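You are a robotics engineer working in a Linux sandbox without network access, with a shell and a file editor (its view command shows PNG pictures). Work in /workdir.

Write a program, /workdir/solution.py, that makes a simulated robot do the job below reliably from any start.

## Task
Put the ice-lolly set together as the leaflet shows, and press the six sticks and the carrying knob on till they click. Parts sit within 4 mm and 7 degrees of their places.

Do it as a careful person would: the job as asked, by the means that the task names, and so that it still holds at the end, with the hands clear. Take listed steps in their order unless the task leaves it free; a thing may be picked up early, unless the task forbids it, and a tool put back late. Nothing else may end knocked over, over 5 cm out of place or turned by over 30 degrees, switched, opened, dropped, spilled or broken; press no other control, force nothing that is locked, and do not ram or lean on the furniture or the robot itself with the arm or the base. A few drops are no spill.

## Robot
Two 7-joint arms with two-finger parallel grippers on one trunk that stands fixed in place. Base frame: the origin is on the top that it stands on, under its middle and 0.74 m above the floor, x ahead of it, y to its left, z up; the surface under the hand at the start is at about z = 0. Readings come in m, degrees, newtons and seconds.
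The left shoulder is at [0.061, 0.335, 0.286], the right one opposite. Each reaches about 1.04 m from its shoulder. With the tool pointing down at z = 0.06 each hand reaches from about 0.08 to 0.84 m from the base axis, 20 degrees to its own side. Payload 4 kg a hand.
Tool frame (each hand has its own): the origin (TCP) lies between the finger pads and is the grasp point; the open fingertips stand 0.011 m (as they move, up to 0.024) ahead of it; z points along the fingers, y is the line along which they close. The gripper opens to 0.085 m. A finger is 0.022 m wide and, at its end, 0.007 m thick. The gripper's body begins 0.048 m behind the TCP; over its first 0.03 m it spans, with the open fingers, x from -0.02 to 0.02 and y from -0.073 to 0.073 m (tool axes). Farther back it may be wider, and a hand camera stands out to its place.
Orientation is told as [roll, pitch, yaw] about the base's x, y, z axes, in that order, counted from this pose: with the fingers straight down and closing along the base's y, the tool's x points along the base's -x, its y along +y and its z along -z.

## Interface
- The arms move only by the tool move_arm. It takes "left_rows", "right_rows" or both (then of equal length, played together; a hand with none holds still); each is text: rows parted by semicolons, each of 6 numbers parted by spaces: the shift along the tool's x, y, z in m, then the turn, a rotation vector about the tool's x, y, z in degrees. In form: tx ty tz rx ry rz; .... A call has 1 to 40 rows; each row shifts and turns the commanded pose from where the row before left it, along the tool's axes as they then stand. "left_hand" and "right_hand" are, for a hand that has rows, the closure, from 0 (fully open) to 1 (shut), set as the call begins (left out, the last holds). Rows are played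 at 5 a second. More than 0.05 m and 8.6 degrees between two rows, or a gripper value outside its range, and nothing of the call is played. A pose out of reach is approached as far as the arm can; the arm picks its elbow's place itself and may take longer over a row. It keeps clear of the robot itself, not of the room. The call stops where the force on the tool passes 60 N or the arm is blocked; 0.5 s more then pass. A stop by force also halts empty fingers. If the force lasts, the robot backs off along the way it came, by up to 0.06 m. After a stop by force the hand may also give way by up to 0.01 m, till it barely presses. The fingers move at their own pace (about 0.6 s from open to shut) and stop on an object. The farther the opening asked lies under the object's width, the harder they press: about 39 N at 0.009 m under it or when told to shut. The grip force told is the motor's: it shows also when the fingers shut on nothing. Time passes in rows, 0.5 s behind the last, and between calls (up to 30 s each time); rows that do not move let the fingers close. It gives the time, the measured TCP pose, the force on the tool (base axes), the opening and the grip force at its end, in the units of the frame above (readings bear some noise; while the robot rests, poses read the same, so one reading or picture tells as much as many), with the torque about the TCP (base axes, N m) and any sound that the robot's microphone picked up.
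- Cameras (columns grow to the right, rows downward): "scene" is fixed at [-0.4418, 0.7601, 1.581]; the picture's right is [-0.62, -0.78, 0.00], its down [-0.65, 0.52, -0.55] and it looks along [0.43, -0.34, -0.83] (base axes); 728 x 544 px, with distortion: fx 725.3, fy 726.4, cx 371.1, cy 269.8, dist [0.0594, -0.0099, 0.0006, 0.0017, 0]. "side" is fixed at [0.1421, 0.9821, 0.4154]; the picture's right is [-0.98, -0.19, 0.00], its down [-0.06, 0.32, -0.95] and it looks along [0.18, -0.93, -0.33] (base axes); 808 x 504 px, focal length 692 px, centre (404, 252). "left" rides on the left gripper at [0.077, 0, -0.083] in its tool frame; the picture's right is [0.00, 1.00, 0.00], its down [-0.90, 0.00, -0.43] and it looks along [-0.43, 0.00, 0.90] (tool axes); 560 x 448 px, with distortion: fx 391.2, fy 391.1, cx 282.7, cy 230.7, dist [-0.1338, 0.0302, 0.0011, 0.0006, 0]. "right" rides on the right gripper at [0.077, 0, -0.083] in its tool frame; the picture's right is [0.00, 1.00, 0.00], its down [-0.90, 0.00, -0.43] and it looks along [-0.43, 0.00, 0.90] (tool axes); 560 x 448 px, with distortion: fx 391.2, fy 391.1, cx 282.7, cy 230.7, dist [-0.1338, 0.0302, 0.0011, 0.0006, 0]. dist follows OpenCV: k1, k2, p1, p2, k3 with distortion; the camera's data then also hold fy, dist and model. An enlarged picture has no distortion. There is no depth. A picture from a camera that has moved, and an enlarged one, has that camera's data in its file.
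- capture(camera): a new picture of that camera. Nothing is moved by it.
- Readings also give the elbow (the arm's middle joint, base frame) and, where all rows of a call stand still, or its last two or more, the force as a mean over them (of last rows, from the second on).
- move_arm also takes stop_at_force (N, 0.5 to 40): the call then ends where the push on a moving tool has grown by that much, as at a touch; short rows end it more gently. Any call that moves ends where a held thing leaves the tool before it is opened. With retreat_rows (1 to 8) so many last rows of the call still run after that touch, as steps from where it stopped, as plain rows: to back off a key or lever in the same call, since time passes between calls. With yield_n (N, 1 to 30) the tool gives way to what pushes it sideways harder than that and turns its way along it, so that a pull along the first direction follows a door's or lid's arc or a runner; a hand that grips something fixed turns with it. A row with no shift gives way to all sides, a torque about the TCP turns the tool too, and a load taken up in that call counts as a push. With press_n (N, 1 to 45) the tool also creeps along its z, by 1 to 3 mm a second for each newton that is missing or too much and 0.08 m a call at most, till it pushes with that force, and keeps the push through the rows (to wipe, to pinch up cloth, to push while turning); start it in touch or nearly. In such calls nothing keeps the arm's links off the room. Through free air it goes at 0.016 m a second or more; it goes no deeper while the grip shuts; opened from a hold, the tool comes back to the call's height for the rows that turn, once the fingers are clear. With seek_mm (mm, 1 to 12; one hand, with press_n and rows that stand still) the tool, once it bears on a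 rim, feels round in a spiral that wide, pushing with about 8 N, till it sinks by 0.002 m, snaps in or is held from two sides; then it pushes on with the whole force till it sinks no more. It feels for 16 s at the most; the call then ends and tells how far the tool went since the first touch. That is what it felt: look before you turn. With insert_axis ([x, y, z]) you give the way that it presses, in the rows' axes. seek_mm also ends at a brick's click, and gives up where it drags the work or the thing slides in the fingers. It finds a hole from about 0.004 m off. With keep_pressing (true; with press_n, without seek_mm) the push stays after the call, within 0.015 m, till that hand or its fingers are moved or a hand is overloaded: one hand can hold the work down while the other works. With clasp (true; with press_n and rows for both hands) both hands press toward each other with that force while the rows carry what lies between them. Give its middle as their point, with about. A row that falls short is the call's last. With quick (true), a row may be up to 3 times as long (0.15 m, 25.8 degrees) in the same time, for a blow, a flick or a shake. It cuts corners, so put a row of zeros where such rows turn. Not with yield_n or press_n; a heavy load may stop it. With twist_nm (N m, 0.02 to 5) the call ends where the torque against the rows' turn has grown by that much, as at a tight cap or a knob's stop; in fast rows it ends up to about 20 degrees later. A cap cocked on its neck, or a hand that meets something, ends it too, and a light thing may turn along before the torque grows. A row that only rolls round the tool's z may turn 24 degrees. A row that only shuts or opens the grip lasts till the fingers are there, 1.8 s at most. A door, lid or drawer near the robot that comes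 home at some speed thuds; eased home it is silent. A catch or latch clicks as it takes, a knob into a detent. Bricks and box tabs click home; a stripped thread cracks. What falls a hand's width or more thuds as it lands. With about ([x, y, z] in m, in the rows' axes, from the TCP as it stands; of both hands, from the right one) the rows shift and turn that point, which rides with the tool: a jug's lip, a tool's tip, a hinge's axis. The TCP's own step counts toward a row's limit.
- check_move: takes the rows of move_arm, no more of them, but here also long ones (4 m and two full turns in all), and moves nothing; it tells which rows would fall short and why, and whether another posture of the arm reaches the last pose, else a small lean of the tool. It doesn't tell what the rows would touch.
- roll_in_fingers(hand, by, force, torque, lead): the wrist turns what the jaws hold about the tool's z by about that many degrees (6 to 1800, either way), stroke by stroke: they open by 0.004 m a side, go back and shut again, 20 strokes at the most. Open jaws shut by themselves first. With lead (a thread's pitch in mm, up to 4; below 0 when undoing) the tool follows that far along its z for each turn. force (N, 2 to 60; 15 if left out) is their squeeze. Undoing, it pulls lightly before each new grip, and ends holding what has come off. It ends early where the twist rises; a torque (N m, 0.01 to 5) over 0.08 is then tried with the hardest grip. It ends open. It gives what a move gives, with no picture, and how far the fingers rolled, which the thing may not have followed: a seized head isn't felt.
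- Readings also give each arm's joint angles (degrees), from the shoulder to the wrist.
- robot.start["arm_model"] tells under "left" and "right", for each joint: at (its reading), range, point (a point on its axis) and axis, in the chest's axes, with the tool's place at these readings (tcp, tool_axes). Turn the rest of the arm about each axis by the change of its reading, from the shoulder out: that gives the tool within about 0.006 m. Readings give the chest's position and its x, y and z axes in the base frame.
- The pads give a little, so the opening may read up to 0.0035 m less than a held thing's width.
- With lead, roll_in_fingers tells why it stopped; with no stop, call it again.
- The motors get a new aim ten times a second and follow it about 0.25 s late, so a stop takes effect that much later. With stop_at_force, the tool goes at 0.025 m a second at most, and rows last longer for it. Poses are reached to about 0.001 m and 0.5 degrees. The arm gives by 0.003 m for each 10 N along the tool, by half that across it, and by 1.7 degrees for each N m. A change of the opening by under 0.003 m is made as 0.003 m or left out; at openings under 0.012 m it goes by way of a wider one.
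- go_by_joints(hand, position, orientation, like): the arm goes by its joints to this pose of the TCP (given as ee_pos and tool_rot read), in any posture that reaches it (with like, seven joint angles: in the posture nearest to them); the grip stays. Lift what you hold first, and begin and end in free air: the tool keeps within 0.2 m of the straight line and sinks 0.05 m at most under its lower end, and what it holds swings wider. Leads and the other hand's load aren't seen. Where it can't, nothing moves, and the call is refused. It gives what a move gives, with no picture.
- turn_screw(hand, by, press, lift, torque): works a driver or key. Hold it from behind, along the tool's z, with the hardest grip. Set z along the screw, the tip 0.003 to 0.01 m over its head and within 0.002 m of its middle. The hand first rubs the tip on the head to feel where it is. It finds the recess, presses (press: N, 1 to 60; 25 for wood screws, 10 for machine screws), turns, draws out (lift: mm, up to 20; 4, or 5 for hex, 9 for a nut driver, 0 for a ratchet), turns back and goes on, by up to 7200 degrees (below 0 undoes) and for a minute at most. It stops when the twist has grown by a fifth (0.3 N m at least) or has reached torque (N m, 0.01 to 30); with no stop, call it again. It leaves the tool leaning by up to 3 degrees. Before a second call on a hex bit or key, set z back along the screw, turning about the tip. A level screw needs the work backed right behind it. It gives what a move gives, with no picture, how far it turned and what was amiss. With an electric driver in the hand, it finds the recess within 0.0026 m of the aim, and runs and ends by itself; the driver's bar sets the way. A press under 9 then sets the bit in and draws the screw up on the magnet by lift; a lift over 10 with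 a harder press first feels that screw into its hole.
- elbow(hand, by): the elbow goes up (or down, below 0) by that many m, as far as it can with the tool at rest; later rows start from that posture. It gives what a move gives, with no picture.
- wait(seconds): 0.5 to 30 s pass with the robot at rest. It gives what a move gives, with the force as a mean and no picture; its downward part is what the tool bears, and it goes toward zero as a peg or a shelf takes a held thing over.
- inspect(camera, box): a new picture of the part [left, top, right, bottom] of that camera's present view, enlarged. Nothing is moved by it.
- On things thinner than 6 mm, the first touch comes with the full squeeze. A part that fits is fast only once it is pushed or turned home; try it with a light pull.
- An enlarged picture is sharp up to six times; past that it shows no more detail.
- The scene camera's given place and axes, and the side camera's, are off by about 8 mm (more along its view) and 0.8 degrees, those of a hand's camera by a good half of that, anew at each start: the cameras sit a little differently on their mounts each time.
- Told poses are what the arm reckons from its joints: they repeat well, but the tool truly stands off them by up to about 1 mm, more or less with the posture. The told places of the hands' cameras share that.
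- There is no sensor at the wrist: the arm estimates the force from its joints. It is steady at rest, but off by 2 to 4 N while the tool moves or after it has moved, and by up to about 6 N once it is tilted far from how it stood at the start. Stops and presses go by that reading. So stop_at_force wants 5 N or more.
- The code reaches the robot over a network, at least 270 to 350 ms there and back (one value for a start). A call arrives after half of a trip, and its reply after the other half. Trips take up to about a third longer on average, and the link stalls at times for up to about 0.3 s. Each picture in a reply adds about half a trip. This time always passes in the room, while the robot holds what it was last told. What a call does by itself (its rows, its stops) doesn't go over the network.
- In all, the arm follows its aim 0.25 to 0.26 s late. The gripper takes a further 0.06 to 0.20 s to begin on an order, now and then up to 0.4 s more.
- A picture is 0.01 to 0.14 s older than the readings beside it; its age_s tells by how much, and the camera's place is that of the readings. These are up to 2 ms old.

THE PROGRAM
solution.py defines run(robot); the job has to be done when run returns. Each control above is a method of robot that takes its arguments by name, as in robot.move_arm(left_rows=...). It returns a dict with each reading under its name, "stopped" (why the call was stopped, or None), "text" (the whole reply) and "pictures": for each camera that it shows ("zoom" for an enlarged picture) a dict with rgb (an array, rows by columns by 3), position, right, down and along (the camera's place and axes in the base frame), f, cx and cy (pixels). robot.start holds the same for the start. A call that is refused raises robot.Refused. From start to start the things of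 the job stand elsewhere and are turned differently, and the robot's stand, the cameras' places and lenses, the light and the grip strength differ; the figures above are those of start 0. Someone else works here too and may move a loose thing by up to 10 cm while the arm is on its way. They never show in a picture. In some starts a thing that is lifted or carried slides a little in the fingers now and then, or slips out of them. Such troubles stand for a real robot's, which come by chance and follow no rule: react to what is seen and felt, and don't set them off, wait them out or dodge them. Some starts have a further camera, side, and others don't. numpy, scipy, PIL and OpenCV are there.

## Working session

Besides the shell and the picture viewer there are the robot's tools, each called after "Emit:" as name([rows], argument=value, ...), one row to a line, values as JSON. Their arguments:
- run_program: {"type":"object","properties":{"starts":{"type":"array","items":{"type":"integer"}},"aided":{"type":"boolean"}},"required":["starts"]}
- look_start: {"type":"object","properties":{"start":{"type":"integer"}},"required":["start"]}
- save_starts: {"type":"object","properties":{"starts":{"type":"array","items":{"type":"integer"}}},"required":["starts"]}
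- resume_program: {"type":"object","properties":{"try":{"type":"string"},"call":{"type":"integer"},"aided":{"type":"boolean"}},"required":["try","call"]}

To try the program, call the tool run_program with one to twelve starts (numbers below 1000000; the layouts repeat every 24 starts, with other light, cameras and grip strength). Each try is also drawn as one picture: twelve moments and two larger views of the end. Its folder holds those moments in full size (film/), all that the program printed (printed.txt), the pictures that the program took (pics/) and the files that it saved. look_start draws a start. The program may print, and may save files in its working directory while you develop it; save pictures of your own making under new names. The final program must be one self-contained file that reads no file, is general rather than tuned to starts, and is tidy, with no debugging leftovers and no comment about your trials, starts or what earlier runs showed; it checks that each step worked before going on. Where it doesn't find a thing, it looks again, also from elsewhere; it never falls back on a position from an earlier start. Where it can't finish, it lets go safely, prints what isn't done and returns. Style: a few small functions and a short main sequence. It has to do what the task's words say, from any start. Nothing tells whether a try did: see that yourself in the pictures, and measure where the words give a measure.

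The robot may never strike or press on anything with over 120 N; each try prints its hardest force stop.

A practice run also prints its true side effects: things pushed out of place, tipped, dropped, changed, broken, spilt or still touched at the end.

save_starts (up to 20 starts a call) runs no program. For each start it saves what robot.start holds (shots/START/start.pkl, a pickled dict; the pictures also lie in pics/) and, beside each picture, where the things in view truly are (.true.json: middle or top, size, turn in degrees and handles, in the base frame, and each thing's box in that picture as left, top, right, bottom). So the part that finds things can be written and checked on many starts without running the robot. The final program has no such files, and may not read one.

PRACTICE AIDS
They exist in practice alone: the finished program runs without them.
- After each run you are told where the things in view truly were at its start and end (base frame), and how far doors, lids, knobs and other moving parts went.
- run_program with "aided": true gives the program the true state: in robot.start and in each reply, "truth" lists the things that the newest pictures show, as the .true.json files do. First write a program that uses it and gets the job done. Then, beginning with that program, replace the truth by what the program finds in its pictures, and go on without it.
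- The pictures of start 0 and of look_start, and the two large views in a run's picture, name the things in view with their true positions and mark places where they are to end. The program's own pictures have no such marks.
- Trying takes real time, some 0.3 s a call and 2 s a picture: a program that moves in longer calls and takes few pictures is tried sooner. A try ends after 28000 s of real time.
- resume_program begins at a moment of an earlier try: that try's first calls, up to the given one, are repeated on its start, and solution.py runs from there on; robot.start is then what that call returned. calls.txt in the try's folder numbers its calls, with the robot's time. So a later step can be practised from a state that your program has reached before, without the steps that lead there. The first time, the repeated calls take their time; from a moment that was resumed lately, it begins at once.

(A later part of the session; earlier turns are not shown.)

View /workdir/v/a.png

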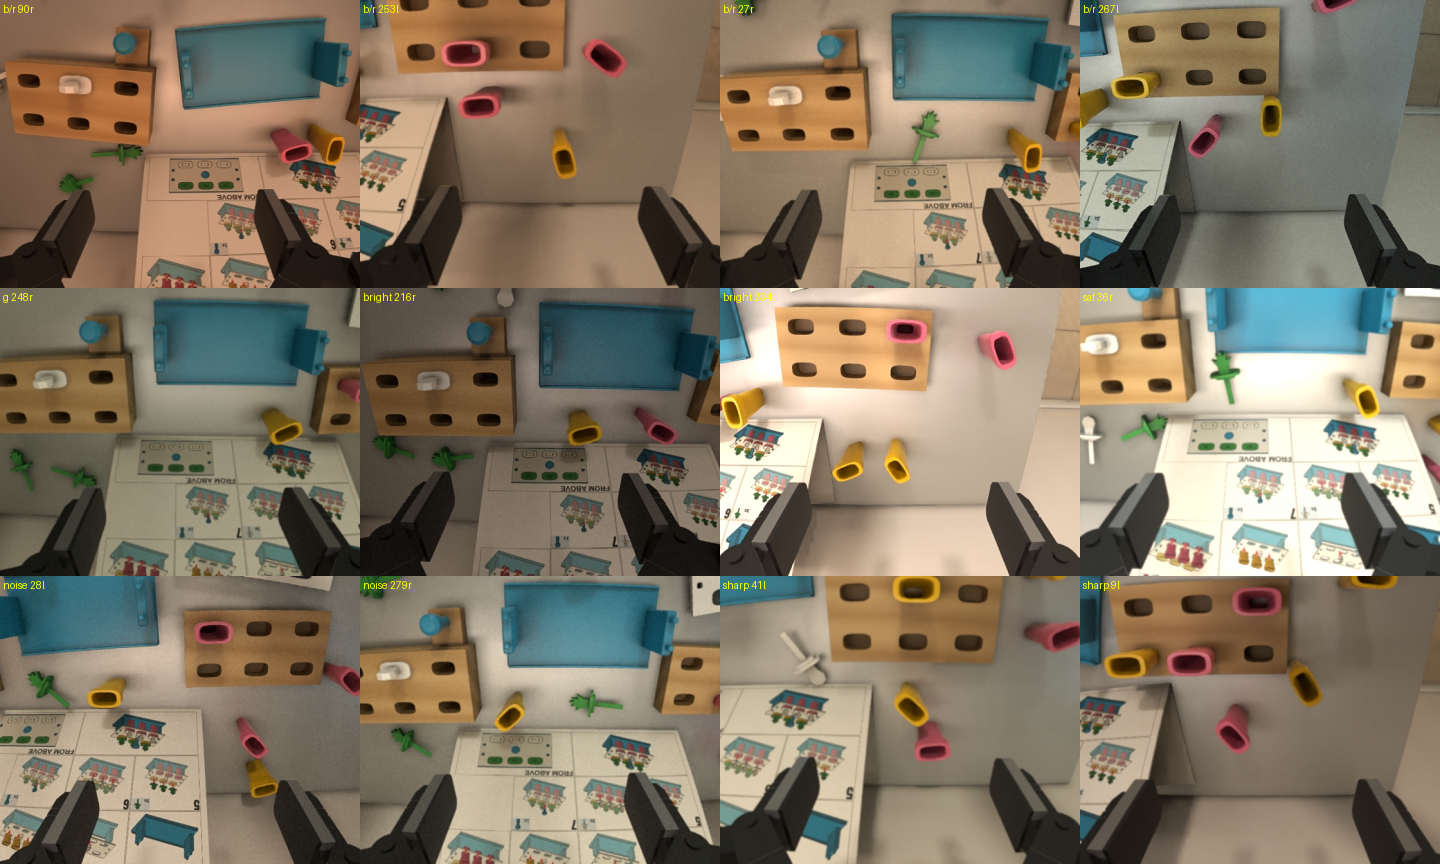

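```bash
cd /workdir; ls; wc -l src/*.py; cat src/b_vision.py
```

```text
dev
pics
runs
shots
sol_clean_020.py
solution.py
src
src_bak1
src_bak2
src_bak3
src_bak4
src_bak5
src_bak6
src_bak7
start0
tab.py
v
  194 src/a_geometry.py
   73 src/b_kinds.py
  378 src/b_vision.py
  238 src/c_arm.py
  200 src/d_cell.py
  504 src/e_job.py
 1587 total
# ---------------------------------------------------------------- seeing

# hue from, hue to, saturation from, saturation to, brightness from
COLOURS = {'blue': (175, 225, 0.25, 1, 0.1), 'green': (85, 165, 0.25, 1, 0.1), 'pink': (315, 368, 0.25, 1, 0.1),
           'yellow': (35, 62, 0.5, 1, 0.1), 'wood': (20, 40, 0.25, 0.85, 0.1), 'white': (0, 360, 0, 0.2, 0.25)}
BEARINGS = 12
LIKELY, SURE = 0.25, 0.35  # the least support for a thing to count as seen, and as clearly seen
TABLE = (40, 720), (-590, 680)
# How far a fit may stray from its guess: three shifts and three turns.
LEVEL = np.array([30, 30, 0.01, 0.01, 0.01, 10])
RESTING = np.array([10, 10, 3, 3, 3, 10])
ASSEMBLY_SLACK = np.array([3, 3, 0.3, 0.01, 0.01, 2])
FALLEN = np.array([10, 10, 10, 15, 15, 15])
IN_HAND = np.array([4, 1, 4, 1.5, 8, 2.5])
CLOSE_UP = np.array([4, 4, 1.5, 2, 2, 6])
OFFERED = np.array([3, 3, 3, 1.5, 1.5, 1.5])
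IN_SLOT = np.array([0.7, 0.7, 0.2, 0.2, 0.2, 1.5])
CAMERA_SLACK = np.array([6, 6, 8, 1, 1, 1])


def grown(image, radius):
    return cv2.dilate(image, cv2.getStructuringElement(cv2.MORPH_ELLIPSE, (2 * radius + 1, 2 * radius + 1)))


def colour_bits(rgb):
    """For each pixel, one bit for each colour that is found close by."""
    greys = rgb[(rgb.min(2) > 0.7 * rgb.max(2)) & (abs(rgb.max(2) - 0.55) < 0.35)]
    cast = np.median(greys, 0) if len(greys) > 2000 else np.ones(3, np.float32)
    hue, saturation, value = cv2.split(cv2.cvtColor(rgb * (cast.mean() / cast), cv2.COLOR_RGB2HSV))
    masks = [((hue - low) % 360 <= high - low) & (saturation >= pale) & (saturation <= full) & (value > dark)
             for low, high, pale, full, dark in COLOURS.values()]
    return sum(grown(mask.astype(np.uint8), 3) << bit for bit, mask in enumerate(masks))


def edge_field(image):
    """For each pixel, the strength of the edge there and the cosine and sine of twice its bearing, in hundredths."""
    right, down = (cv2.Sobel(image, cv2.CV_32F, *order, scale=1 / 8) for order in ((1, 0), (0, 1)))
    xx, xy, yy = (cv2.GaussianBlur((a * b).sum(2), (0, 0), 1) for a, b in ((right, right), (right, down), (down, down)))
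    energy = xx + yy + 1e-9
    field = np.dstack([np.clip((np.sqrt(energy) - 0.003) / 0.008, 0, 1), (xx - yy) / energy, 2 * xy / energy])
    return np.round(100 * field).astype(np.int8)


def edge_trust(field, bearing):
    """How surely (0 to 1) there is an edge whose normal has that bearing, in radians."""
    strength, cos, sin = np.moveaxis(field, -1, 0) * np.float32(0.01)
    return strength * np.clip(cos * np.float32(np.cos(2 * bearing)) + sin * np.float32(np.sin(2 * bearing)), 0, 1) ** 2


class View:
    """A picture of a hand camera, with what is needed to lay shapes over it."""

    def __init__(self, picture, arm):
        self.arm, self.picture = arm, picture
        self.told = frame(*np.array(picture['position']) * 1000)
        self.told[:3, :3] = Rotation.from_matrix(np.c_[picture['right'], picture['down'], picture['along']]).as_matrix()
        self.size = np.array(picture['rgb'].shape[1::-1])
        image = cv2.GaussianBlur(np.sqrt(picture['rgb'].astype(np.float32) / 255), (0, 0), 0.8)
        self.image = (image * 65000).astype(np.uint16)
        self.colours, self.edges = colour_bits(image ** 2), edge_field(image)
        self.blockers = arm.bodies()[:1] + arm.cell.partner(arm).bodies()

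    @property
    def pose(self):
        return self.told @ self.arm.camera_error

    @property
    def eye(self):
        return self.pose[:3, 3]

    def project(self, points):
        seen, lens = apply(inv(self.pose), points), self.picture
        x, y = (seen[..., i] / np.maximum(seen[..., 2], 1) for i in (0, 1))
        k1, k2, p1, p2 = lens['dist'][:4]
        square = np.minimum(x * x + y * y, 1.5)
        scale = 1 + k1 * square + k2 * square ** 2
        column = lens['f'] * (x * scale + 2 * p1 * x * y + p2 * (square + 2 * x * x)) + lens['cx']
        row = lens['fy'] * (y * scale + 2 * p2 * x * y + p1 * (square + 2 * y * y)) + lens['cy']
        return np.stack([column, row], -1) - 0.5

    def shows(self, points, others):
        """Which points lie in the picture with nothing in front of them."""
        pixels = self.project(points)
        shown = ((pixels > 4) & (pixels < self.size - 5)).all(1)
        sight = unit(points - self.eye)
        for body in self.blockers + others:
            towards = body.centre - self.eye
            near = np.flatnonzero(shown & (norm(np.cross(sight, towards), axis=1) < body.shape.radius + 2))
            if len(near):
                local = inv(body.pose)
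                shown[near] = ~body.shape.hides(apply(local, points[near]), apply(local, self.eye), 1.2)
        return shown

    def covers(self, body):
        """Whether any of the body can be in the picture."""
        x, y, z = apply(inv(self.pose), body.centre)
        return max(abs(x) - 0.82 * z, abs(y) - 0.66 * z) < 1.3 * body.shape.radius

    def sample(self, image, pixels):
        whole = np.minimum(np.maximum((pixels + 0.5).astype(np.int32), 0), self.size - 1)
        return image[whole[..., 1], whole[..., 0]]

    def coloured(self, kind):
        return self.colours >> list(COLOURS).index(kind.colour) & 1

    def silhouette(self, body):
        mask = np.zeros(self.size[::-1], np.uint8)
        for piece in body.shape.pieces:
            cv2.fillConvexPoly(mask, cv2.convexHull(self.project(apply(body.pose, piece)).astype(np.int32)), 1)
        return mask

    def unhidden(self):
        """The pixels that the fingers leave free, without the picture's border."""
        return cv2.erode(1 - self.silhouette(self.blockers[0]), np.ones((7, 7)), borderValue=0)

    def surround(self, body, others):
        """For the pixels of a band round the body, whether they have its colour where no other thing explains that."""
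        mask = self.silhouette(body)
        band = cv2.dilate(mask, np.ones((17, 17))) > cv2.dilate(mask, np.ones((11, 11)))
        for other in others:
            if other.kind and (other.kind is LEAFLET or other.kind.colour == body.kind.colour) and self.covers(other):
                band &= cv2.dilate(self.silhouette(other), np.ones((9, 9))) == 0
        return self.coloured(body.kind)[band]

    def without(self, bodies):
        """A copy of the view in which the edges of these things, and the leaflet's print, are rubbed out."""
        view, known = copy(self), np.zeros(self.size[::-1], np.uint8)
        for body in filter(self.covers, bodies):
            points = apply(body.pose, body.shape.points[body.shape.outline(apply(inv(body.pose), self.eye), 4000)])
            columns, rows = self.project(points[self.shows(points, [])]).round().astype(int).T
            known[rows, columns] = 1
            known |= self.silhouette(body) * (body.kind is LEAFLET)
        view.edges = self.edges * (1 - grown(known, 3)).astype(np.int8)[..., None]
        return view

    def edges_of(self, kind, count):
        """For so many bearings, how surely each pixel lies on such an edge next to the kind's colour."""
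        edges = self.edges * (self.coloured(kind) & self.unhidden()).astype(np.int8)[..., None]
        return [edge_trust(edges, bearing) for bearing in np.arange(count) * np.pi / count]

    def clutter(self, kind):
        """For each pixel, how dense such edges are round it, where they run more than one way."""
        layers = np.array([cv2.blur(layer, (45, 45)) for layer in self.edges_of(kind, 4)])
        return np.sqrt(np.minimum(layers, np.roll(layers, 2, 0)).sum(0).clip(0))

    @lru_cache(8)
    def response(self, kind, radius):
        """Such edges at half size, spread so that a rough guess meets them (64 stands for none, 0 for out of sight);
        and at full size, where the kind might be at all."""
        layers = np.array([cv2.blur(grown(layer, radius), (2 * radius + 1,) * 2)[::2, ::2]
                           for layer in self.edges_of(kind, BEARINGS)])
        layers -= 0.5 * layers.mean(0)
        busy = np.array([cv2.blur(layer, (21, 21)) for layer in layers.clip(0)])
        both_ways = np.minimum(busy, np.roll(busy, BEARINGS // 2, 0)).max(0) > 0.025
        likely = both_ways.repeat(2, 0).repeat(2, 1) if kind in (RACK, WHITE_STICK) else grown(self.coloured(kind), 4)
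        return (64.5 + 100 * layers).astype(np.uint8) * self.unhidden()[::2, ::2], likely > 0

    def bearings(self, points, tangents):
        along = self.project(points + tangents) - self.project(points)
        return np.arctan2(along[..., 0], -along[..., 1])

    def votes(self, kind, layers, poses, shifts):
        """For each shift of each pose: the response summed along the outline, and the number of points."""
        sights = unit(apply_each(inv(poses), self.eye[None])[:, 0] - kind.shape.centre)
        index = np.array([kind.shape.sketch(*sight) for sight in np.round(7 * sights).tolist()])
        points = apply_each(poses, kind.shape.points[index])
        tangents = apply_each(poses, kind.shape.points[index] + kind.shape.tangents[index]) - points
        layer = np.round(self.bearings(points, tangents) * BEARINGS / np.pi).astype(np.int32) % BEARINGS
        base, *moved = (self.project(points + step) / 2 for step in np.eye(4, 3, k=-1))
        linear = np.float32([base + 0.5, *(each - base for each in moved)]).reshape(4, -1, 2)
        amounts = np.c_[np.ones(len(shifts)), shifts].astype(np.float32)
        column, row = (np.clip(amounts @ linear[..., i].copy(), 0, layers.shape[2 - i] - 1).astype(np.int32)
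                       for i in (0, 1))
        cells = (layer.ravel() * layers.shape[1] + row) * layers.shape[2] + column
        values = layers.take(cells).reshape(-1, *index.shape)
        count = np.count_nonzero(values, 2)
        return (values.sum(2, dtype=np.int32) - 64 * count) / 100, count

    def outline(self, body):
        index = body.shape.outline(apply(inv(body.pose), self.eye))
        return apply(body.pose, body.shape.points[index]), body.shape.tangents[index] @ body.pose[:3, :3].T

    def match(self, body, others, reach):
        """For each edge point that shows: the way across the edge, the distance to the picture's edge, a weight."""
        points, tangents = self.outline(body) if self.covers(body) else np.zeros((2, 0, 3))
        shown = self.shows(points, others) if len(points) else []
        if sum(shown) < 5:
            return np.zeros((0, 3)), np.zeros((0, 3)), *np.zeros((3, 0))
        points, across = points[shown], unit(np.cross(points - self.eye, tangents))[shown]
        pixels = self.project(points)
        along = unit(self.project(points + tangents[shown]) - pixels)
        normal = along[:, ::-1] * [1, -1]
        scale = ((self.project(points + across) - pixels) * normal).sum(1)
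        radius = max(2, round(reach * np.median(abs(scale))))
        offsets = np.arange(-radius - 1, radius + 1.1, 0.5)
        lines = (pixels[:, None] + offsets[:, None] * normal[:, None]).astype(np.float32)
        profile = sum(cv2.remap(self.image, lines + np.float32(shift * along[:, None]), None, cv2.INTER_LINEAR)
                      .astype(np.float32) for shift in (-1.5, 0, 1.5))
        slope = norm(profile[:, 2:] - profile[:, :-2], axis=2)
        before, here, after = slope[:, :-2], slope[:, 1:-1], slope[:, 2:]
        appeal = np.sqrt(here) * ((here > before) & (here >= after)) * np.exp(-(offsets[2:-2] / radius) ** 2)
        trust = edge_trust(self.sample(self.edges, lines[:, 2:-2]), np.arctan2(normal[:, 1:], normal[:, :1]))
        trust *= self.sample(self.coloured(body.kind), lines[:, 2:-2])
        appeal *= trust
        best = np.arange(len(points)), appeal.argmax(1)
        shift = 0.25 * (before - after)[best] / np.minimum((before - 2 * here + after)[best], -1e-9)
        weight = trust[best] * (appeal[best] > 0)
        return points, across, (offsets[2:-2][best[1]] + np.clip(shift, -0.5, 0.5)) / scale, abs(scale), weight


def fit(body, views, others, slack, reaches, pivot=None, calibrate=False):
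    """The body moved so that its edges lie on those of the pictures; may also mend the camera's place."""
    pivot = frame(*body.centre) if pivot is None else pivot
    guess, state = inv(pivot) @ body.pose, np.zeros(12)
    stiffness = np.r_[slack, CAMERA_SLACK if calibrate else np.full(6, 1e-6)] ** -2.0
    for reach in reaches:
        equations = []
        for view in views:
            points, across, misfit, scale, weight = view.match(body, others, reach)
            rows = [np.c_[across @ at[:3, :3], np.radians(np.cross(points - at[:3, 3], across) @ at[:3, :3])]
                    for at in (pivot @ frame(*state[:3]), view.pose)]
            equations.append(np.c_[np.c_[rows[0], -rows[1], misfit] * scale[:, None], weight,
                                   np.maximum(0.5, reach * scale / 4)])
        equations = np.concatenate(equations)
        rows, (misfit, weight, spread) = equations[:, :12], equations[:, 12:].T
        step = np.zeros(12)
        for _ in range(4):
            trusted = rows.T * weight / (1 + ((misfit - rows @ step) / spread) ** 2) / (4 * spread) ** 2
            step = np.linalg.solve(trusted @ rows + np.diag(stiffness), trusted @ misfit - stiffness * state)
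        state += step
        body = body.at(pivot @ motion(state[:6]) @ guess)
        if calibrate:
            views[0].arm.camera_error = views[0].arm.camera_error @ motion(step[6:])
    return body


def support(body, views, others):
    """The share of the body's edges that the pictures bear out, for the direction that fares worst."""
    found, shown = np.zeros(3), np.zeros(3)
    for view in views:
        _, across, misfit, scale, weight = view.match(body, others, 2.5)
        shares = (across @ body.pose[:3, :3]) ** 2
        found += np.sqrt(weight) / (1 + (misfit / np.maximum(0.7, 1.1 / scale)) ** 4) @ shares
        shown += shares.sum(0)
    return (found / (shown + 15))[np.argsort(shown)[1:]].min()


def merit(body, views, others):
    """The support, less some where the body's colour goes on beyond its outline."""
    bands = [view.surround(body, others) for view in views if body.kind.colour != 'white' and view.covers(body)]
    return support(body, views, others) - 0.6 * sum(map(np.sum, bands)) / (1 + sum(map(len, bands)))


def plausible(body, others):
    """Whether the body could be there: not afloat, and not deep in another thing unless it stands in a hole."""
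    rivals, height = [other for other in others if other.kind], lowest([body])
    if height < -5 or any(other.distance(apply(body.pose, [body.kind.mark]))[0] < 0 for other in rivals):
        return False
    if abs(body.pose[2, 2]) < 0.8 and clearance([body], rivals, 0) < -7:
        return False
    return height < 6 or clearance([body], others, 5) < 5 or body.kind.large


def grid(region, stride):
    return np.stack(np.meshgrid(*(np.arange(*limits, stride) for limits in region)), -1).reshape(-1, 3)


def guesses(kind, poses, spots, views, others, stride, most):
    """Of these poses, shifted to these spots, those that put the kind's outline on edges of its colour."""
    marks = spots + apply_each(poses, np.array([kind.mark])).mean(0)
    layers, masks = zip(*(view.response(kind, stride // 2) for view in views))
    shown = np.array([view.shows(marks, others) for view in views])
    likely = shown & [view.sample(mask, view.project(marks)) for view, mask in zip(views, masks)]
    keep = likely.any(0) & (2 * likely.sum(0) >= shown.sum(0))
    spots, shown = spots[keep], shown[:, keep]
    tiles = np.unique(spots // (12 * stride), axis=0, return_inverse=True)[1].ravel()
    results = []
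    for tile, first in product(np.unique(tiles), range(0, len(poses), 100)):
        group, batch = spots[tiles == tile], poses[first:first + 100]
        middle, tally = group.mean(0), np.zeros((2, len(group), len(batch)))
        for view, response, sees in zip(views, layers, shown[:, tiles == tile]):
            if sees.any():
                tally[:, sees] += view.votes(kind, response, frame(*middle) @ batch, (group - middle)[sees])
        scores = tally[0] / (tally[1] + 30)
        results += [(scores[:, i].max(), frame(*group[scores[:, i].argmax()]) @ batch[i])
                    for i in np.argsort(-scores.max(0))[:8]]
    chosen = []
    for _, pose in sorted(results, key=lambda result: -result[0]):
        if len(chosen) < most and not any(alike(pose, other.pose, 3 * stride, 3 * stride) for other in chosen):
            chosen.append(Body(kind.shape, pose, kind))
    return chosen


def resting_guesses(kind, rest, views, others, region, most):
    stride = 8 if kind.large else 4
    turns = kind.turns if rest[2, 2] > 0.99 else (0, 360)
    width = norm(apply(rest, kind.shape.points)[:, :2], axis=1).max()
    poses = np.array([frame(yaw=yaw) @ rest for yaw in np.arange(*turns, 100 * stride / width)])
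    return guesses(kind, poses, grid((*region, (0, 1)), stride), views, others, stride, most)


def resting_fits(kind, views, others, most, rests, region=TABLE):
    """Places where things of the kind may rest in one of those ways."""
    slack, reaches = (LEVEL, (10, 7, 4, 2, 1.5)) if kind.large else (RESTING, (5, 4, 3, 2, 1.5))
    return [fit(guess, views, others, slack, reaches)
            for rest in rests for guess in resting_guesses(kind, rest, views, others, region, 4 + 4 * most)]


def suspect_spots(kind, views, others, stride):
    """The places above the table round which the pictures agree most on edges of the kind's colour."""
    spots = grid((*TABLE, (8, 150)), stride)
    signs = np.array([view.sample(view.clutter(kind), view.project(spots)) for view in views])
    index = np.argsort(-signs.max(0))[:100000]
    shown = np.hstack([[view.shows(spots[some], others) for view in views] for some in np.array_split(index, 8)])
    evidence = (signs[:, index] * shown).sum(0) / (shown.sum(0) + 0.5)
    return spots[index[np.argsort(-evidence)[:2500]]]


def fallen_fits(kind, views, others, most):
    """Places where things of the kind may have come to lie in any way at all, on or against other things."""
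    stride, step, steepest, spin = (8, 8, 41, 6) if kind.large else (6, 13, 181, 30)
    headings = {tilt: np.linspace(0, 360, int(360 / step * np.sin(np.radians(tilt))) + 1, endpoint=False)
                for tilt in range(0, steepest, step)}
    poses = np.array([frame(pitch=tilt, yaw=heading) @ frame(yaw=turn - heading) @ frame(z=-kind.mark[2])
                      for tilt in headings for turn in np.arange(*kind.turns, spin) for heading in headings[tilt]])
    rubbed = [view.without(others) for view in views]
    rough = guesses(kind, poses, suspect_spots(kind, rubbed, others, stride), rubbed, others, stride, 20 + 20 * most)
    fits = [fit(guess, views, others, FALLEN, (8, 6, 5, 4, 3, 2, 1.5)) for guess in rough]
    fits = sorted((body for body in fits if plausible(body, others)), key=lambda body: -merit(body, views, others))
    return fits + [better for body in fits[:2 + most] if (better := refit(body, views, others, FALLEN))]


def best_of(fits, views, others, most=1):
    """Up to so many of the fits that the pictures bear out and that can all be true."""
    found = []
    for body in sorted(fits, key=lambda body: -merit(body, views, others)):
        if len(found) < most and plausible(body, others + found) and support(body, views, others + found) > LIKELY:
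            found.append(body)
    return found


def find(kind, views, others, rests, region=TABLE):
    """The likeliest thing of the kind that rests in one of those ways, or None."""
    fits = resting_fits(kind, views, others, 1, rests, region)
    fits += [better for body in fits[:2] if (better := refit(body, views, others, LEVEL))]
    return next(iter(best_of(fits, views, others)), None)


def facing(body, other):
    """The body turned about its axis to face as the other does, as far as that leaves it looking the same."""
    change = inv(body.pose) @ other.pose
    turn = np.degrees(np.arctan2(change[1, 0] - change[0, 1], change[0, 0] + change[1, 1]))
    return body.at(body.pose @ frame(yaw=turn if body.kind is KNOB else 180 * round(turn / 180)))


def refit(body, views, others, slack, pivot=None):
    """The best of several fits from around the body's last known pose, or None if it is not seen there."""
    pivot = frame(*body.centre) if pivot is None else pivot
    nudges = [np.zeros(6)] + [times * np.eye(6)[i] * min(1.5 * slack[i], 5 if i < 3 else 9)
                              for i in np.flatnonzero(slack >= 3)
                              for times in ((1, -1, 2, -2) if slack[i] >= 8 else (1, -1))]
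    fits = [fit(body.at(pivot @ motion(nudge) @ inv(pivot) @ body.pose), views, others, slack,
                (4, 3, 2, 1.2, 0.8), pivot) for nudge in nudges]
    best = fits[np.argmax([merit(each, views, others) - 0.02 * nudge.any() for each, nudge in zip(fits, nudges)])]
    return facing(best, body) if support(best, views, others) > LIKELY else None


def table_edge(views, others, axis, places, span):
    """Where along the axis the table ends: at the longest straight edge across it."""
    scores = np.zeros(len(places))
    for (i, place), view in product(enumerate(places), views):
        points = np.zeros((60, 3))
        points[:, axis], points[:, 1 - axis] = place, np.linspace(*span, 60)
        strength = edge_trust(view.sample(view.edges, view.project(points)), view.bearings(points, np.eye(3)[1 - axis]))
        scores[i] += strength[view.shows(points, others)].sum()
    return places[np.argmax(scores)]
```

```bash
cd /workdir; cat src/d_cell.py; cat dev/q14.py; cat dev/f1.py
```

```text
# ---------------------------------------------------------------- the table and what is on it

PART_COUNTS = {RACK: 1, YELLOW_MOULD: 3, PINK_MOULD: 3, KNOB: 1, GREEN_STICK: 3, WHITE_STICK: 3}
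# Places on the table to look at, with the hand's yaw and outward tilt.
SURVEY = {'left': [((480, 420), 180, 20), ((240, 450), 190, 0), ((200, 190), 150, 0), ((480, 170), 170, 20)],
          'right': [((480, -330), 180, 20), ((230, -350), 180, 0), ((200, -90), 210, 0), ((480, -80), 190, 20)]}


def viewpoint(point, distance, yaw, tilt):
    """The tool pose from which the camera has the point in the middle of its picture."""
    pose = frame(yaw=yaw) @ TOOL_DOWN @ frame(pitch=tilt)
    return frame(*(point - apply(pose @ CAMERA_IN_TOOL, (0, 0, distance)))) @ pose


def room(front, right):
    """The walls, the cabinet on the front wall, the robot's mast and the feet of its arms."""
    walls = [box((front, front + 99), (-700, 800), (0, 999)), box((-400, 800), (right - 99, right), (0, 999)),
             box((front - 230, front), (-700, 800), (680, 999))]
    mast = [box((-150, 75), (-32, 32), (70, 106)), box((-250, 22), (-25, 25), (106, 999))]
    feet = [loft([circle(50, z, at, 12) for z in (0, top)])
            for at, top in (((0, 0), 75), ((60, 330), 180), ((60, -330), 180))]
    return [Body(Shape([part], spacing)) for parts, spacing in ((walls, 60), (mast + feet, 15)) for part in parts]


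class Cell:
    """The robot and what it knows of its table."""

    def __init__(self, robot):
        self.robot, self.reply = robot, robot.start
        self.arms = [Arm(self, 'right'), Arm(self, 'left')]
        self.room = room(640, -475)
        self.stand = None
        self.fixtures = []  # the leaflet, the blocks, the board under the rack
        self.loose = []     # parts that wait on the table
        self.built = []     # parts in their places, with their poses in the stand's frame
        self.tried = []     # poses of the tool at which the present part was taken or laid down
        self.source = None  # the pose from which the present part was taken
        self.lost_at = []   # where a part that slipped out was last held
        self.wary = False   # whether the present part has met with a setback
        self.clicks = 0

    def call(self, name, **arguments):
        try:
            self.reply = getattr(self.robot, name)(**arguments)
        except self.robot.Refused as refusal:
            raise Refusal(f'{name} was refused: {refusal}') from refusal
        if 'left the tool' in (self.reply['stopped'] or ''):
            raise Setback('a part slipped out of the fingers')
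        self.clicks += any(sound in self.reply['text'] for sound in ('snap', 'click'))
        return self.reply

    def partner(self, arm):
        return self.arms[arm is self.arms[0]]

    def assembly(self):
        return [self.stand] + [part.at(self.stand.pose @ part.pose) for part in self.built] if self.stand else []

    def things(self, without=None):
        return [body for body in self.assembly() + self.fixtures + self.loose if body is not without]

    def obstacles(self, arm):
        other = self.partner(arm)
        return self.room + self.things() + other.bodies() + ([] if arm.held else other.load())

    def misgiving(self, pose):
        """The cost of trying a pose of the tool once more."""
        return 40 * sum(norm(pose[:3, 3] - other[:3, 3]) < 15 and alike(pose, other, 15, 10) for other in self.tried)

    def look(self, arm, point, distance, yaw, tilt):
        arm.travel(viewpoint(np.array(point), distance, yaw, tilt), None if arm.held else FULL_OPENING)
        return arm.capture()

    def survey_with(self, arm):
        """Pictures of the arm's half of the table, each time from somewhat other places."""
        shift, turn, steeper = [((0, 0), 0, 0), ((-20, 45), 20, 8), ((20, -12), -20, 4)][arm.surveys % 3]
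        arm.surveys += 1
        return [self.look(arm, (*np.add(point, shift), 0), 385, yaw + turn, min(22, tilt + steeper))
                for point, yaw, tilt in SURVEY[arm.side]]

    def look_from(self, arm, point, yaw, tilt, space):
        """A picture of the point from as near as leaves the arm that much space, in a list; or else an empty list."""
        for distance in 250, 310, 370:
            pose = viewpoint(point, distance, yaw, tilt)
            if arm.reaches(pose) and clearance(arm.bodies(pose, FULL_OPENING), self.obstacles(arm), space) == space:
                return [self.look(arm, point, distance, yaw, tilt)]
        return []

    def look_round(self, point):
        """Close pictures of a place from as many sides as an arm can get to."""
        arm = self.arms[int(point[1] > 0)]
        turn = 15 * ((arm.surveys - 1) % 3 - 1)
        self.partner(arm).go_home()
        return [view for yaw, tilt in ((50, 0), (115, 0), (180, 20), (245, 0), (310, 0))
                for view in self.look_from(arm, point, yaw + turn, tilt, 20)]

    def look_across(self, holder):
        """A picture of a held part by the free hand, in a list, or else an empty list; best not edge on to the jaws."""
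        def slant(way):
            return min(0.2, abs((viewpoint(np.zeros(3), 0, *way) @ CAMERA_IN_TOOL)[:3, 2] @ holder.pose[:3, 1]))

        arm, views = self.partner(holder), []
        ways = (110, -25), (70, -25), (90, -25), (70, -40), (90, -40), (110, -40), (110, -10), (70, -10), (90, -10)
        for yaw, tilt in sorted([(180 + turn * arm.outward, tilt) for turn, tilt in ways], key=slant, reverse=True):
            views = views or self.look_from(arm, holder.load()[0].centre, yaw, tilt, 30)
        arm.go_home()
        return views

    def calibrate(self, arm, views):
        """Find the stand, and from pictures all round it the true place of the arm's camera."""
        rough = [fit(guess, [view], [], LEVEL, (10, 6, 4)) for view in views[2:]
                 for guess in resting_guesses(STAND, np.eye(4), [view], [], TABLE, 1)]
        if not rough:
            raise Setback('the stand is not in sight')
        centre = max(rough, key=lambda body: max(support(body, [view], []) for view in views)).pose[:3, 3]
        close = [self.look(arm, centre + (0, 0, 40), 310, 180 + turn * arm.outward, tilt)
                 for turn, tilt in ((0, 18), (55, 5), (-45, -5), (-100, 10))]
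        starts = resting_guesses(STAND, np.eye(4), close[:1], [], TABLE, 1)
        for guess in starts:
            self.stand = fit(guess, views + close, [], LEVEL, (14, 14, 10, 10, 7, 5, 3, 2, 1.5, 1.5, 1), calibrate=True)
        if not starts or min(support(self.stand, [view], []) for view in close) < 0.8 * LIKELY:
            arm.camera_error = np.eye(4)
            raise Setback(f'the {arm.side} camera could not be calibrated')
        if self.stand.pose[0, 1] < 0:
            self.stand = self.stand.at(self.stand.pose @ frame(yaw=180))

    def explore(self):
        """Calibrate both cameras, then find the room, the fixtures and the parts."""
        views = []
        for arm in self.arms:
            views += self.survey_with(arm)
            self.calibrate(arm, views[-4:])
            arm.go_home()
        x, y = self.stand.pose[:2, 3]
        self.fixtures, self.loose = [], []
        behind_stand = (x + 90, x + 240), (y - 120, y + 120)
        for kind, region in (LEAFLET, behind_stand), (STICK_BLOCK, TABLE), (MOULD_BLOCK, TABLE):
            found = find(kind, views, self.things(), kind.rests, region)
            if not found:
                raise Setback(f'the {kind.name} was not found')
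            self.fixtures.append(found)
        self.room = room(table_edge(views, self.things(), 0, np.arange(600, 780), (-450, 600)) + 2,
                         table_edge(views, self.things(), 1, np.arange(-660, -480), (100, 620)) - 5)
        for kind, count in PART_COUNTS.items():
            fits = resting_fits(kind, views, self.things(), count, kind.rests)
            self.loose += best_of(fits, views, self.things(), count)
        self.fixtures += [Body(Shape([box((-120, 120), (-62, 62), (-rack.pose[2, 3], -2))], 4), rack.pose)
                          for rack in self.loose if rack.kind is RACK and rack.pose[2, 3] > 5]

    def survey(self):
        """Look over the whole table again."""
        views = []
        for arm in self.arms:
            self.partner(arm).go_home()
            views += self.survey_with(arm)
        self.locate_assembly(views, search=True)
        self.fixtures = [self.relocate(body, views) if body.kind else body for body in self.fixtures]
        self.loose = [found for part in self.loose if (found := refit(part, views, self.things(part), RESTING))]
        for kind in filter(self.missing, PART_COUNTS):
            hints = [part.centre for part in self.search(kind, views)]
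            for hint in hints + [place for place in self.lost_at if all(norm(place - hint) > 90 for hint in hints)]:
                views += self.look_round(hint)
            self.loose += self.search(kind, views)

    def relocate(self, fixture, views):
        """The fixture where it is seen now, or else where it was."""
        return (refit(fixture, views, self.things(fixture), LEVEL)
                or find(fixture.kind, views, self.assembly(), fixture.kind.rests) or fixture)

    def search_assembly(self):
        """Look for the stand with a free hand."""
        arm = min(self.arms, key=lambda arm: arm.held is not None)
        self.partner(arm).go_home()
        self.locate_assembly(self.survey_with(arm), search=True)

    def search(self, kind, views):
        """The missing parts of the kind, wherever they have fallen, be it into the rack."""
        others, count = self.things(), self.missing(kind)
        slots = [self.stand.pose @ frame(*slot, 20) for slot in SLOTS if kind in MOULDS and self.built]
        fits = [fit(Body(kind.shape, slot, kind), views, others, IN_SLOT, (2, 1.5, 1)) for slot in slots]
        fits += resting_fits(kind, views, others, count, kind.rests) + fallen_fits(kind, views, others, count)
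        return best_of(fits, views, others, count)

    def missing(self, kind):
        known = self.loose + self.built + [arm.held for arm in self.arms if arm.held]
        return PART_COUNTS[kind] - sum(part.kind is kind for part in known)

    def locate_assembly(self, views, search=False):
        """Bring the assembly's pose up to date, by the rack once that is on; tells whether it was seen."""
        bodies = self.assembly()
        anchor = bodies[min(1, len(self.built))]
        others = [body for body in bodies if body is not anchor] + self.fixtures + self.loose
        others += [body for arm in self.arms for body in arm.load()]
        found = refit(anchor, views, others, ASSEMBLY_SLACK)
        if not found and search:
            found = find(anchor.kind, views, self.fixtures, [frame(z=anchor.pose[2, 3])])
        if found:
            self.stand = self.stand.at(facing(found, anchor).pose @ inv(anchor.pose) @ self.stand.pose)
        return found is not None


from f1 import *
d='runs/024_start90/'; ns=sorted(int(f.split('/v')[-1][:-4]) for f in glob.glob(d+'v*.pkl')); print(ns[:26])
e=pickle.load(open(d+'v111.pkl','rb')); print([step_between(np.eye(4),c).round(2) for c in e['cam']]); print({k:v for k,v in pickle.load(open(d+'v%03d.pkl'%ns[0],'rb'))['pic'].items() if k!='rgb'})
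c0,_,_=scene(24,90,[111]); B=c0.things()
ims=[];lab=[]
for n in ns[:16]:
    x=pickle.load(open(d+'v%03d.pkl'%n,'rb')); c0.reply=x['reply']; v=View(x['pic'],c0.arms[x['side']=='left']); ims.append(draw(v,[c0.stand],[c0.stand])); lab.append('%d %.2f'%(n,support(c0.stand,[v],[])))
mont([cv2.resize(i,(400,320),interpolation=cv2.INTER_AREA) for i in ims],'v/a.png',4,labels=lab)
from v5 import *
import resource,ast
class R_: pass
def scene(run,s,ns=None):
    d='runs/%03d_start%d/'%(run,s)
    ns=ns or ast.literal_eval(open(d+'printed.txt').read().strip().splitlines()[-1].split(' ',1)[1])
    E=[pickle.load(open(d+'v%03d.pkl'%n,'rb')) for n in ns]; R_.start=E[0]['reply']; c=Cell(R_); vs=[]; T={}
    for a,e in zip(c.arms,E[0]['cam']): a.camera_error=e
    for e in E:
        c.reply=e['reply']; vs.append(View(e['pic'],c.arms[e['side']=='left']))
        for t in e.get('truth') or []:
            if t['name'] in NAMES: T[(t['name'],tuple(np.round(t['centre'],2)))]=t
    B=[Body(K[n].shape,p,K[n]) for n,p in E[0]['things']]
    c.stand=B[0]; i=[j for j,b in enumerate(B) if b.kind is LEAFLET][0]
    c.built=[b.at(inv(c.stand.pose)@b.pose) for b in B[1:i]]; c.fixtures=B[i:i+3]; c.loose=B[i+3:]
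    c.fixtures+=[Body(Shape([box((-120,120),(-62,62),(-18,-2))],4),p) for p in E[0].get('fix',[])[3:]]
    c.surveys=1
    return c,vs,list(T.values())
if __name__=='__main__':
  ims=[];lab=[]
  for s in map(int,sys.argv[3:]):
    c,vs,T=scene(int(sys.argv[1]),s); old=list(c.loose); t=time.process_time(); c.take_stock(vs); out=[]
    near=lambda b:min([(norm(np.array(t['centre'])*1000-b.centre),t['tilt']) for t in T if NAMES[t['name']] is b.kind]+[(999,0)])
    for b in c.loose:
        e,tilt=near(b)
        if e>4 or not any(alike(b.pose,o.pose,8,10) for o in old):
            o=c.things(b); out.append('%s%s e%.0f s%.2f m%.2f t%.0f/%.0f'%('**'*int(e>5),b.kind.name[:7],e,support(b,vs,o),merit(b,vs,o),np.degrees(np.arccos(b.pose[2,2])),tilt))
    for t_ in T:
        k=NAMES[t_['name']]; p=np.array(t_['centre'])*1000
        if k in PART_COUNTS and not any(b.kind is k and norm(b.centre-p)<5 for b in c.loose+c.assembly()):
            out.append('MISSED %s %s t%s'%(k.name,p.round(),t_['tilt'])); b=Body(k.shape,frame(*p)@frame(*-k.shape.centre),k)
            for v in sorted(vs,key=lambda v:norm(v.project(p[None])[0]-(280,180)))[:3]:
                im=draw(v,[x for x in c.loose if x.kind is k],c.things(),2); u=(v.project(p[None])[0]*2).astype(int).clip(0,[1120,896]); im=np.pad(im,((300,300),(300,300),(0,0)))
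                ims.append(cv2.resize(im[u[1]+180:u[1]+420,u[0]+180:u[0]+420],(180,180))); lab.append('%d %s'%(s,k.name))
    print(s,'%.0fs %dMB'%(time.process_time()-t,resource.getrusage(0).ru_maxrss//1024),'; '.join(out),flush=True)
  if ims: mont(ims[:24],'v/%s.png'%sys.argv[2],6,labels=lab)
```

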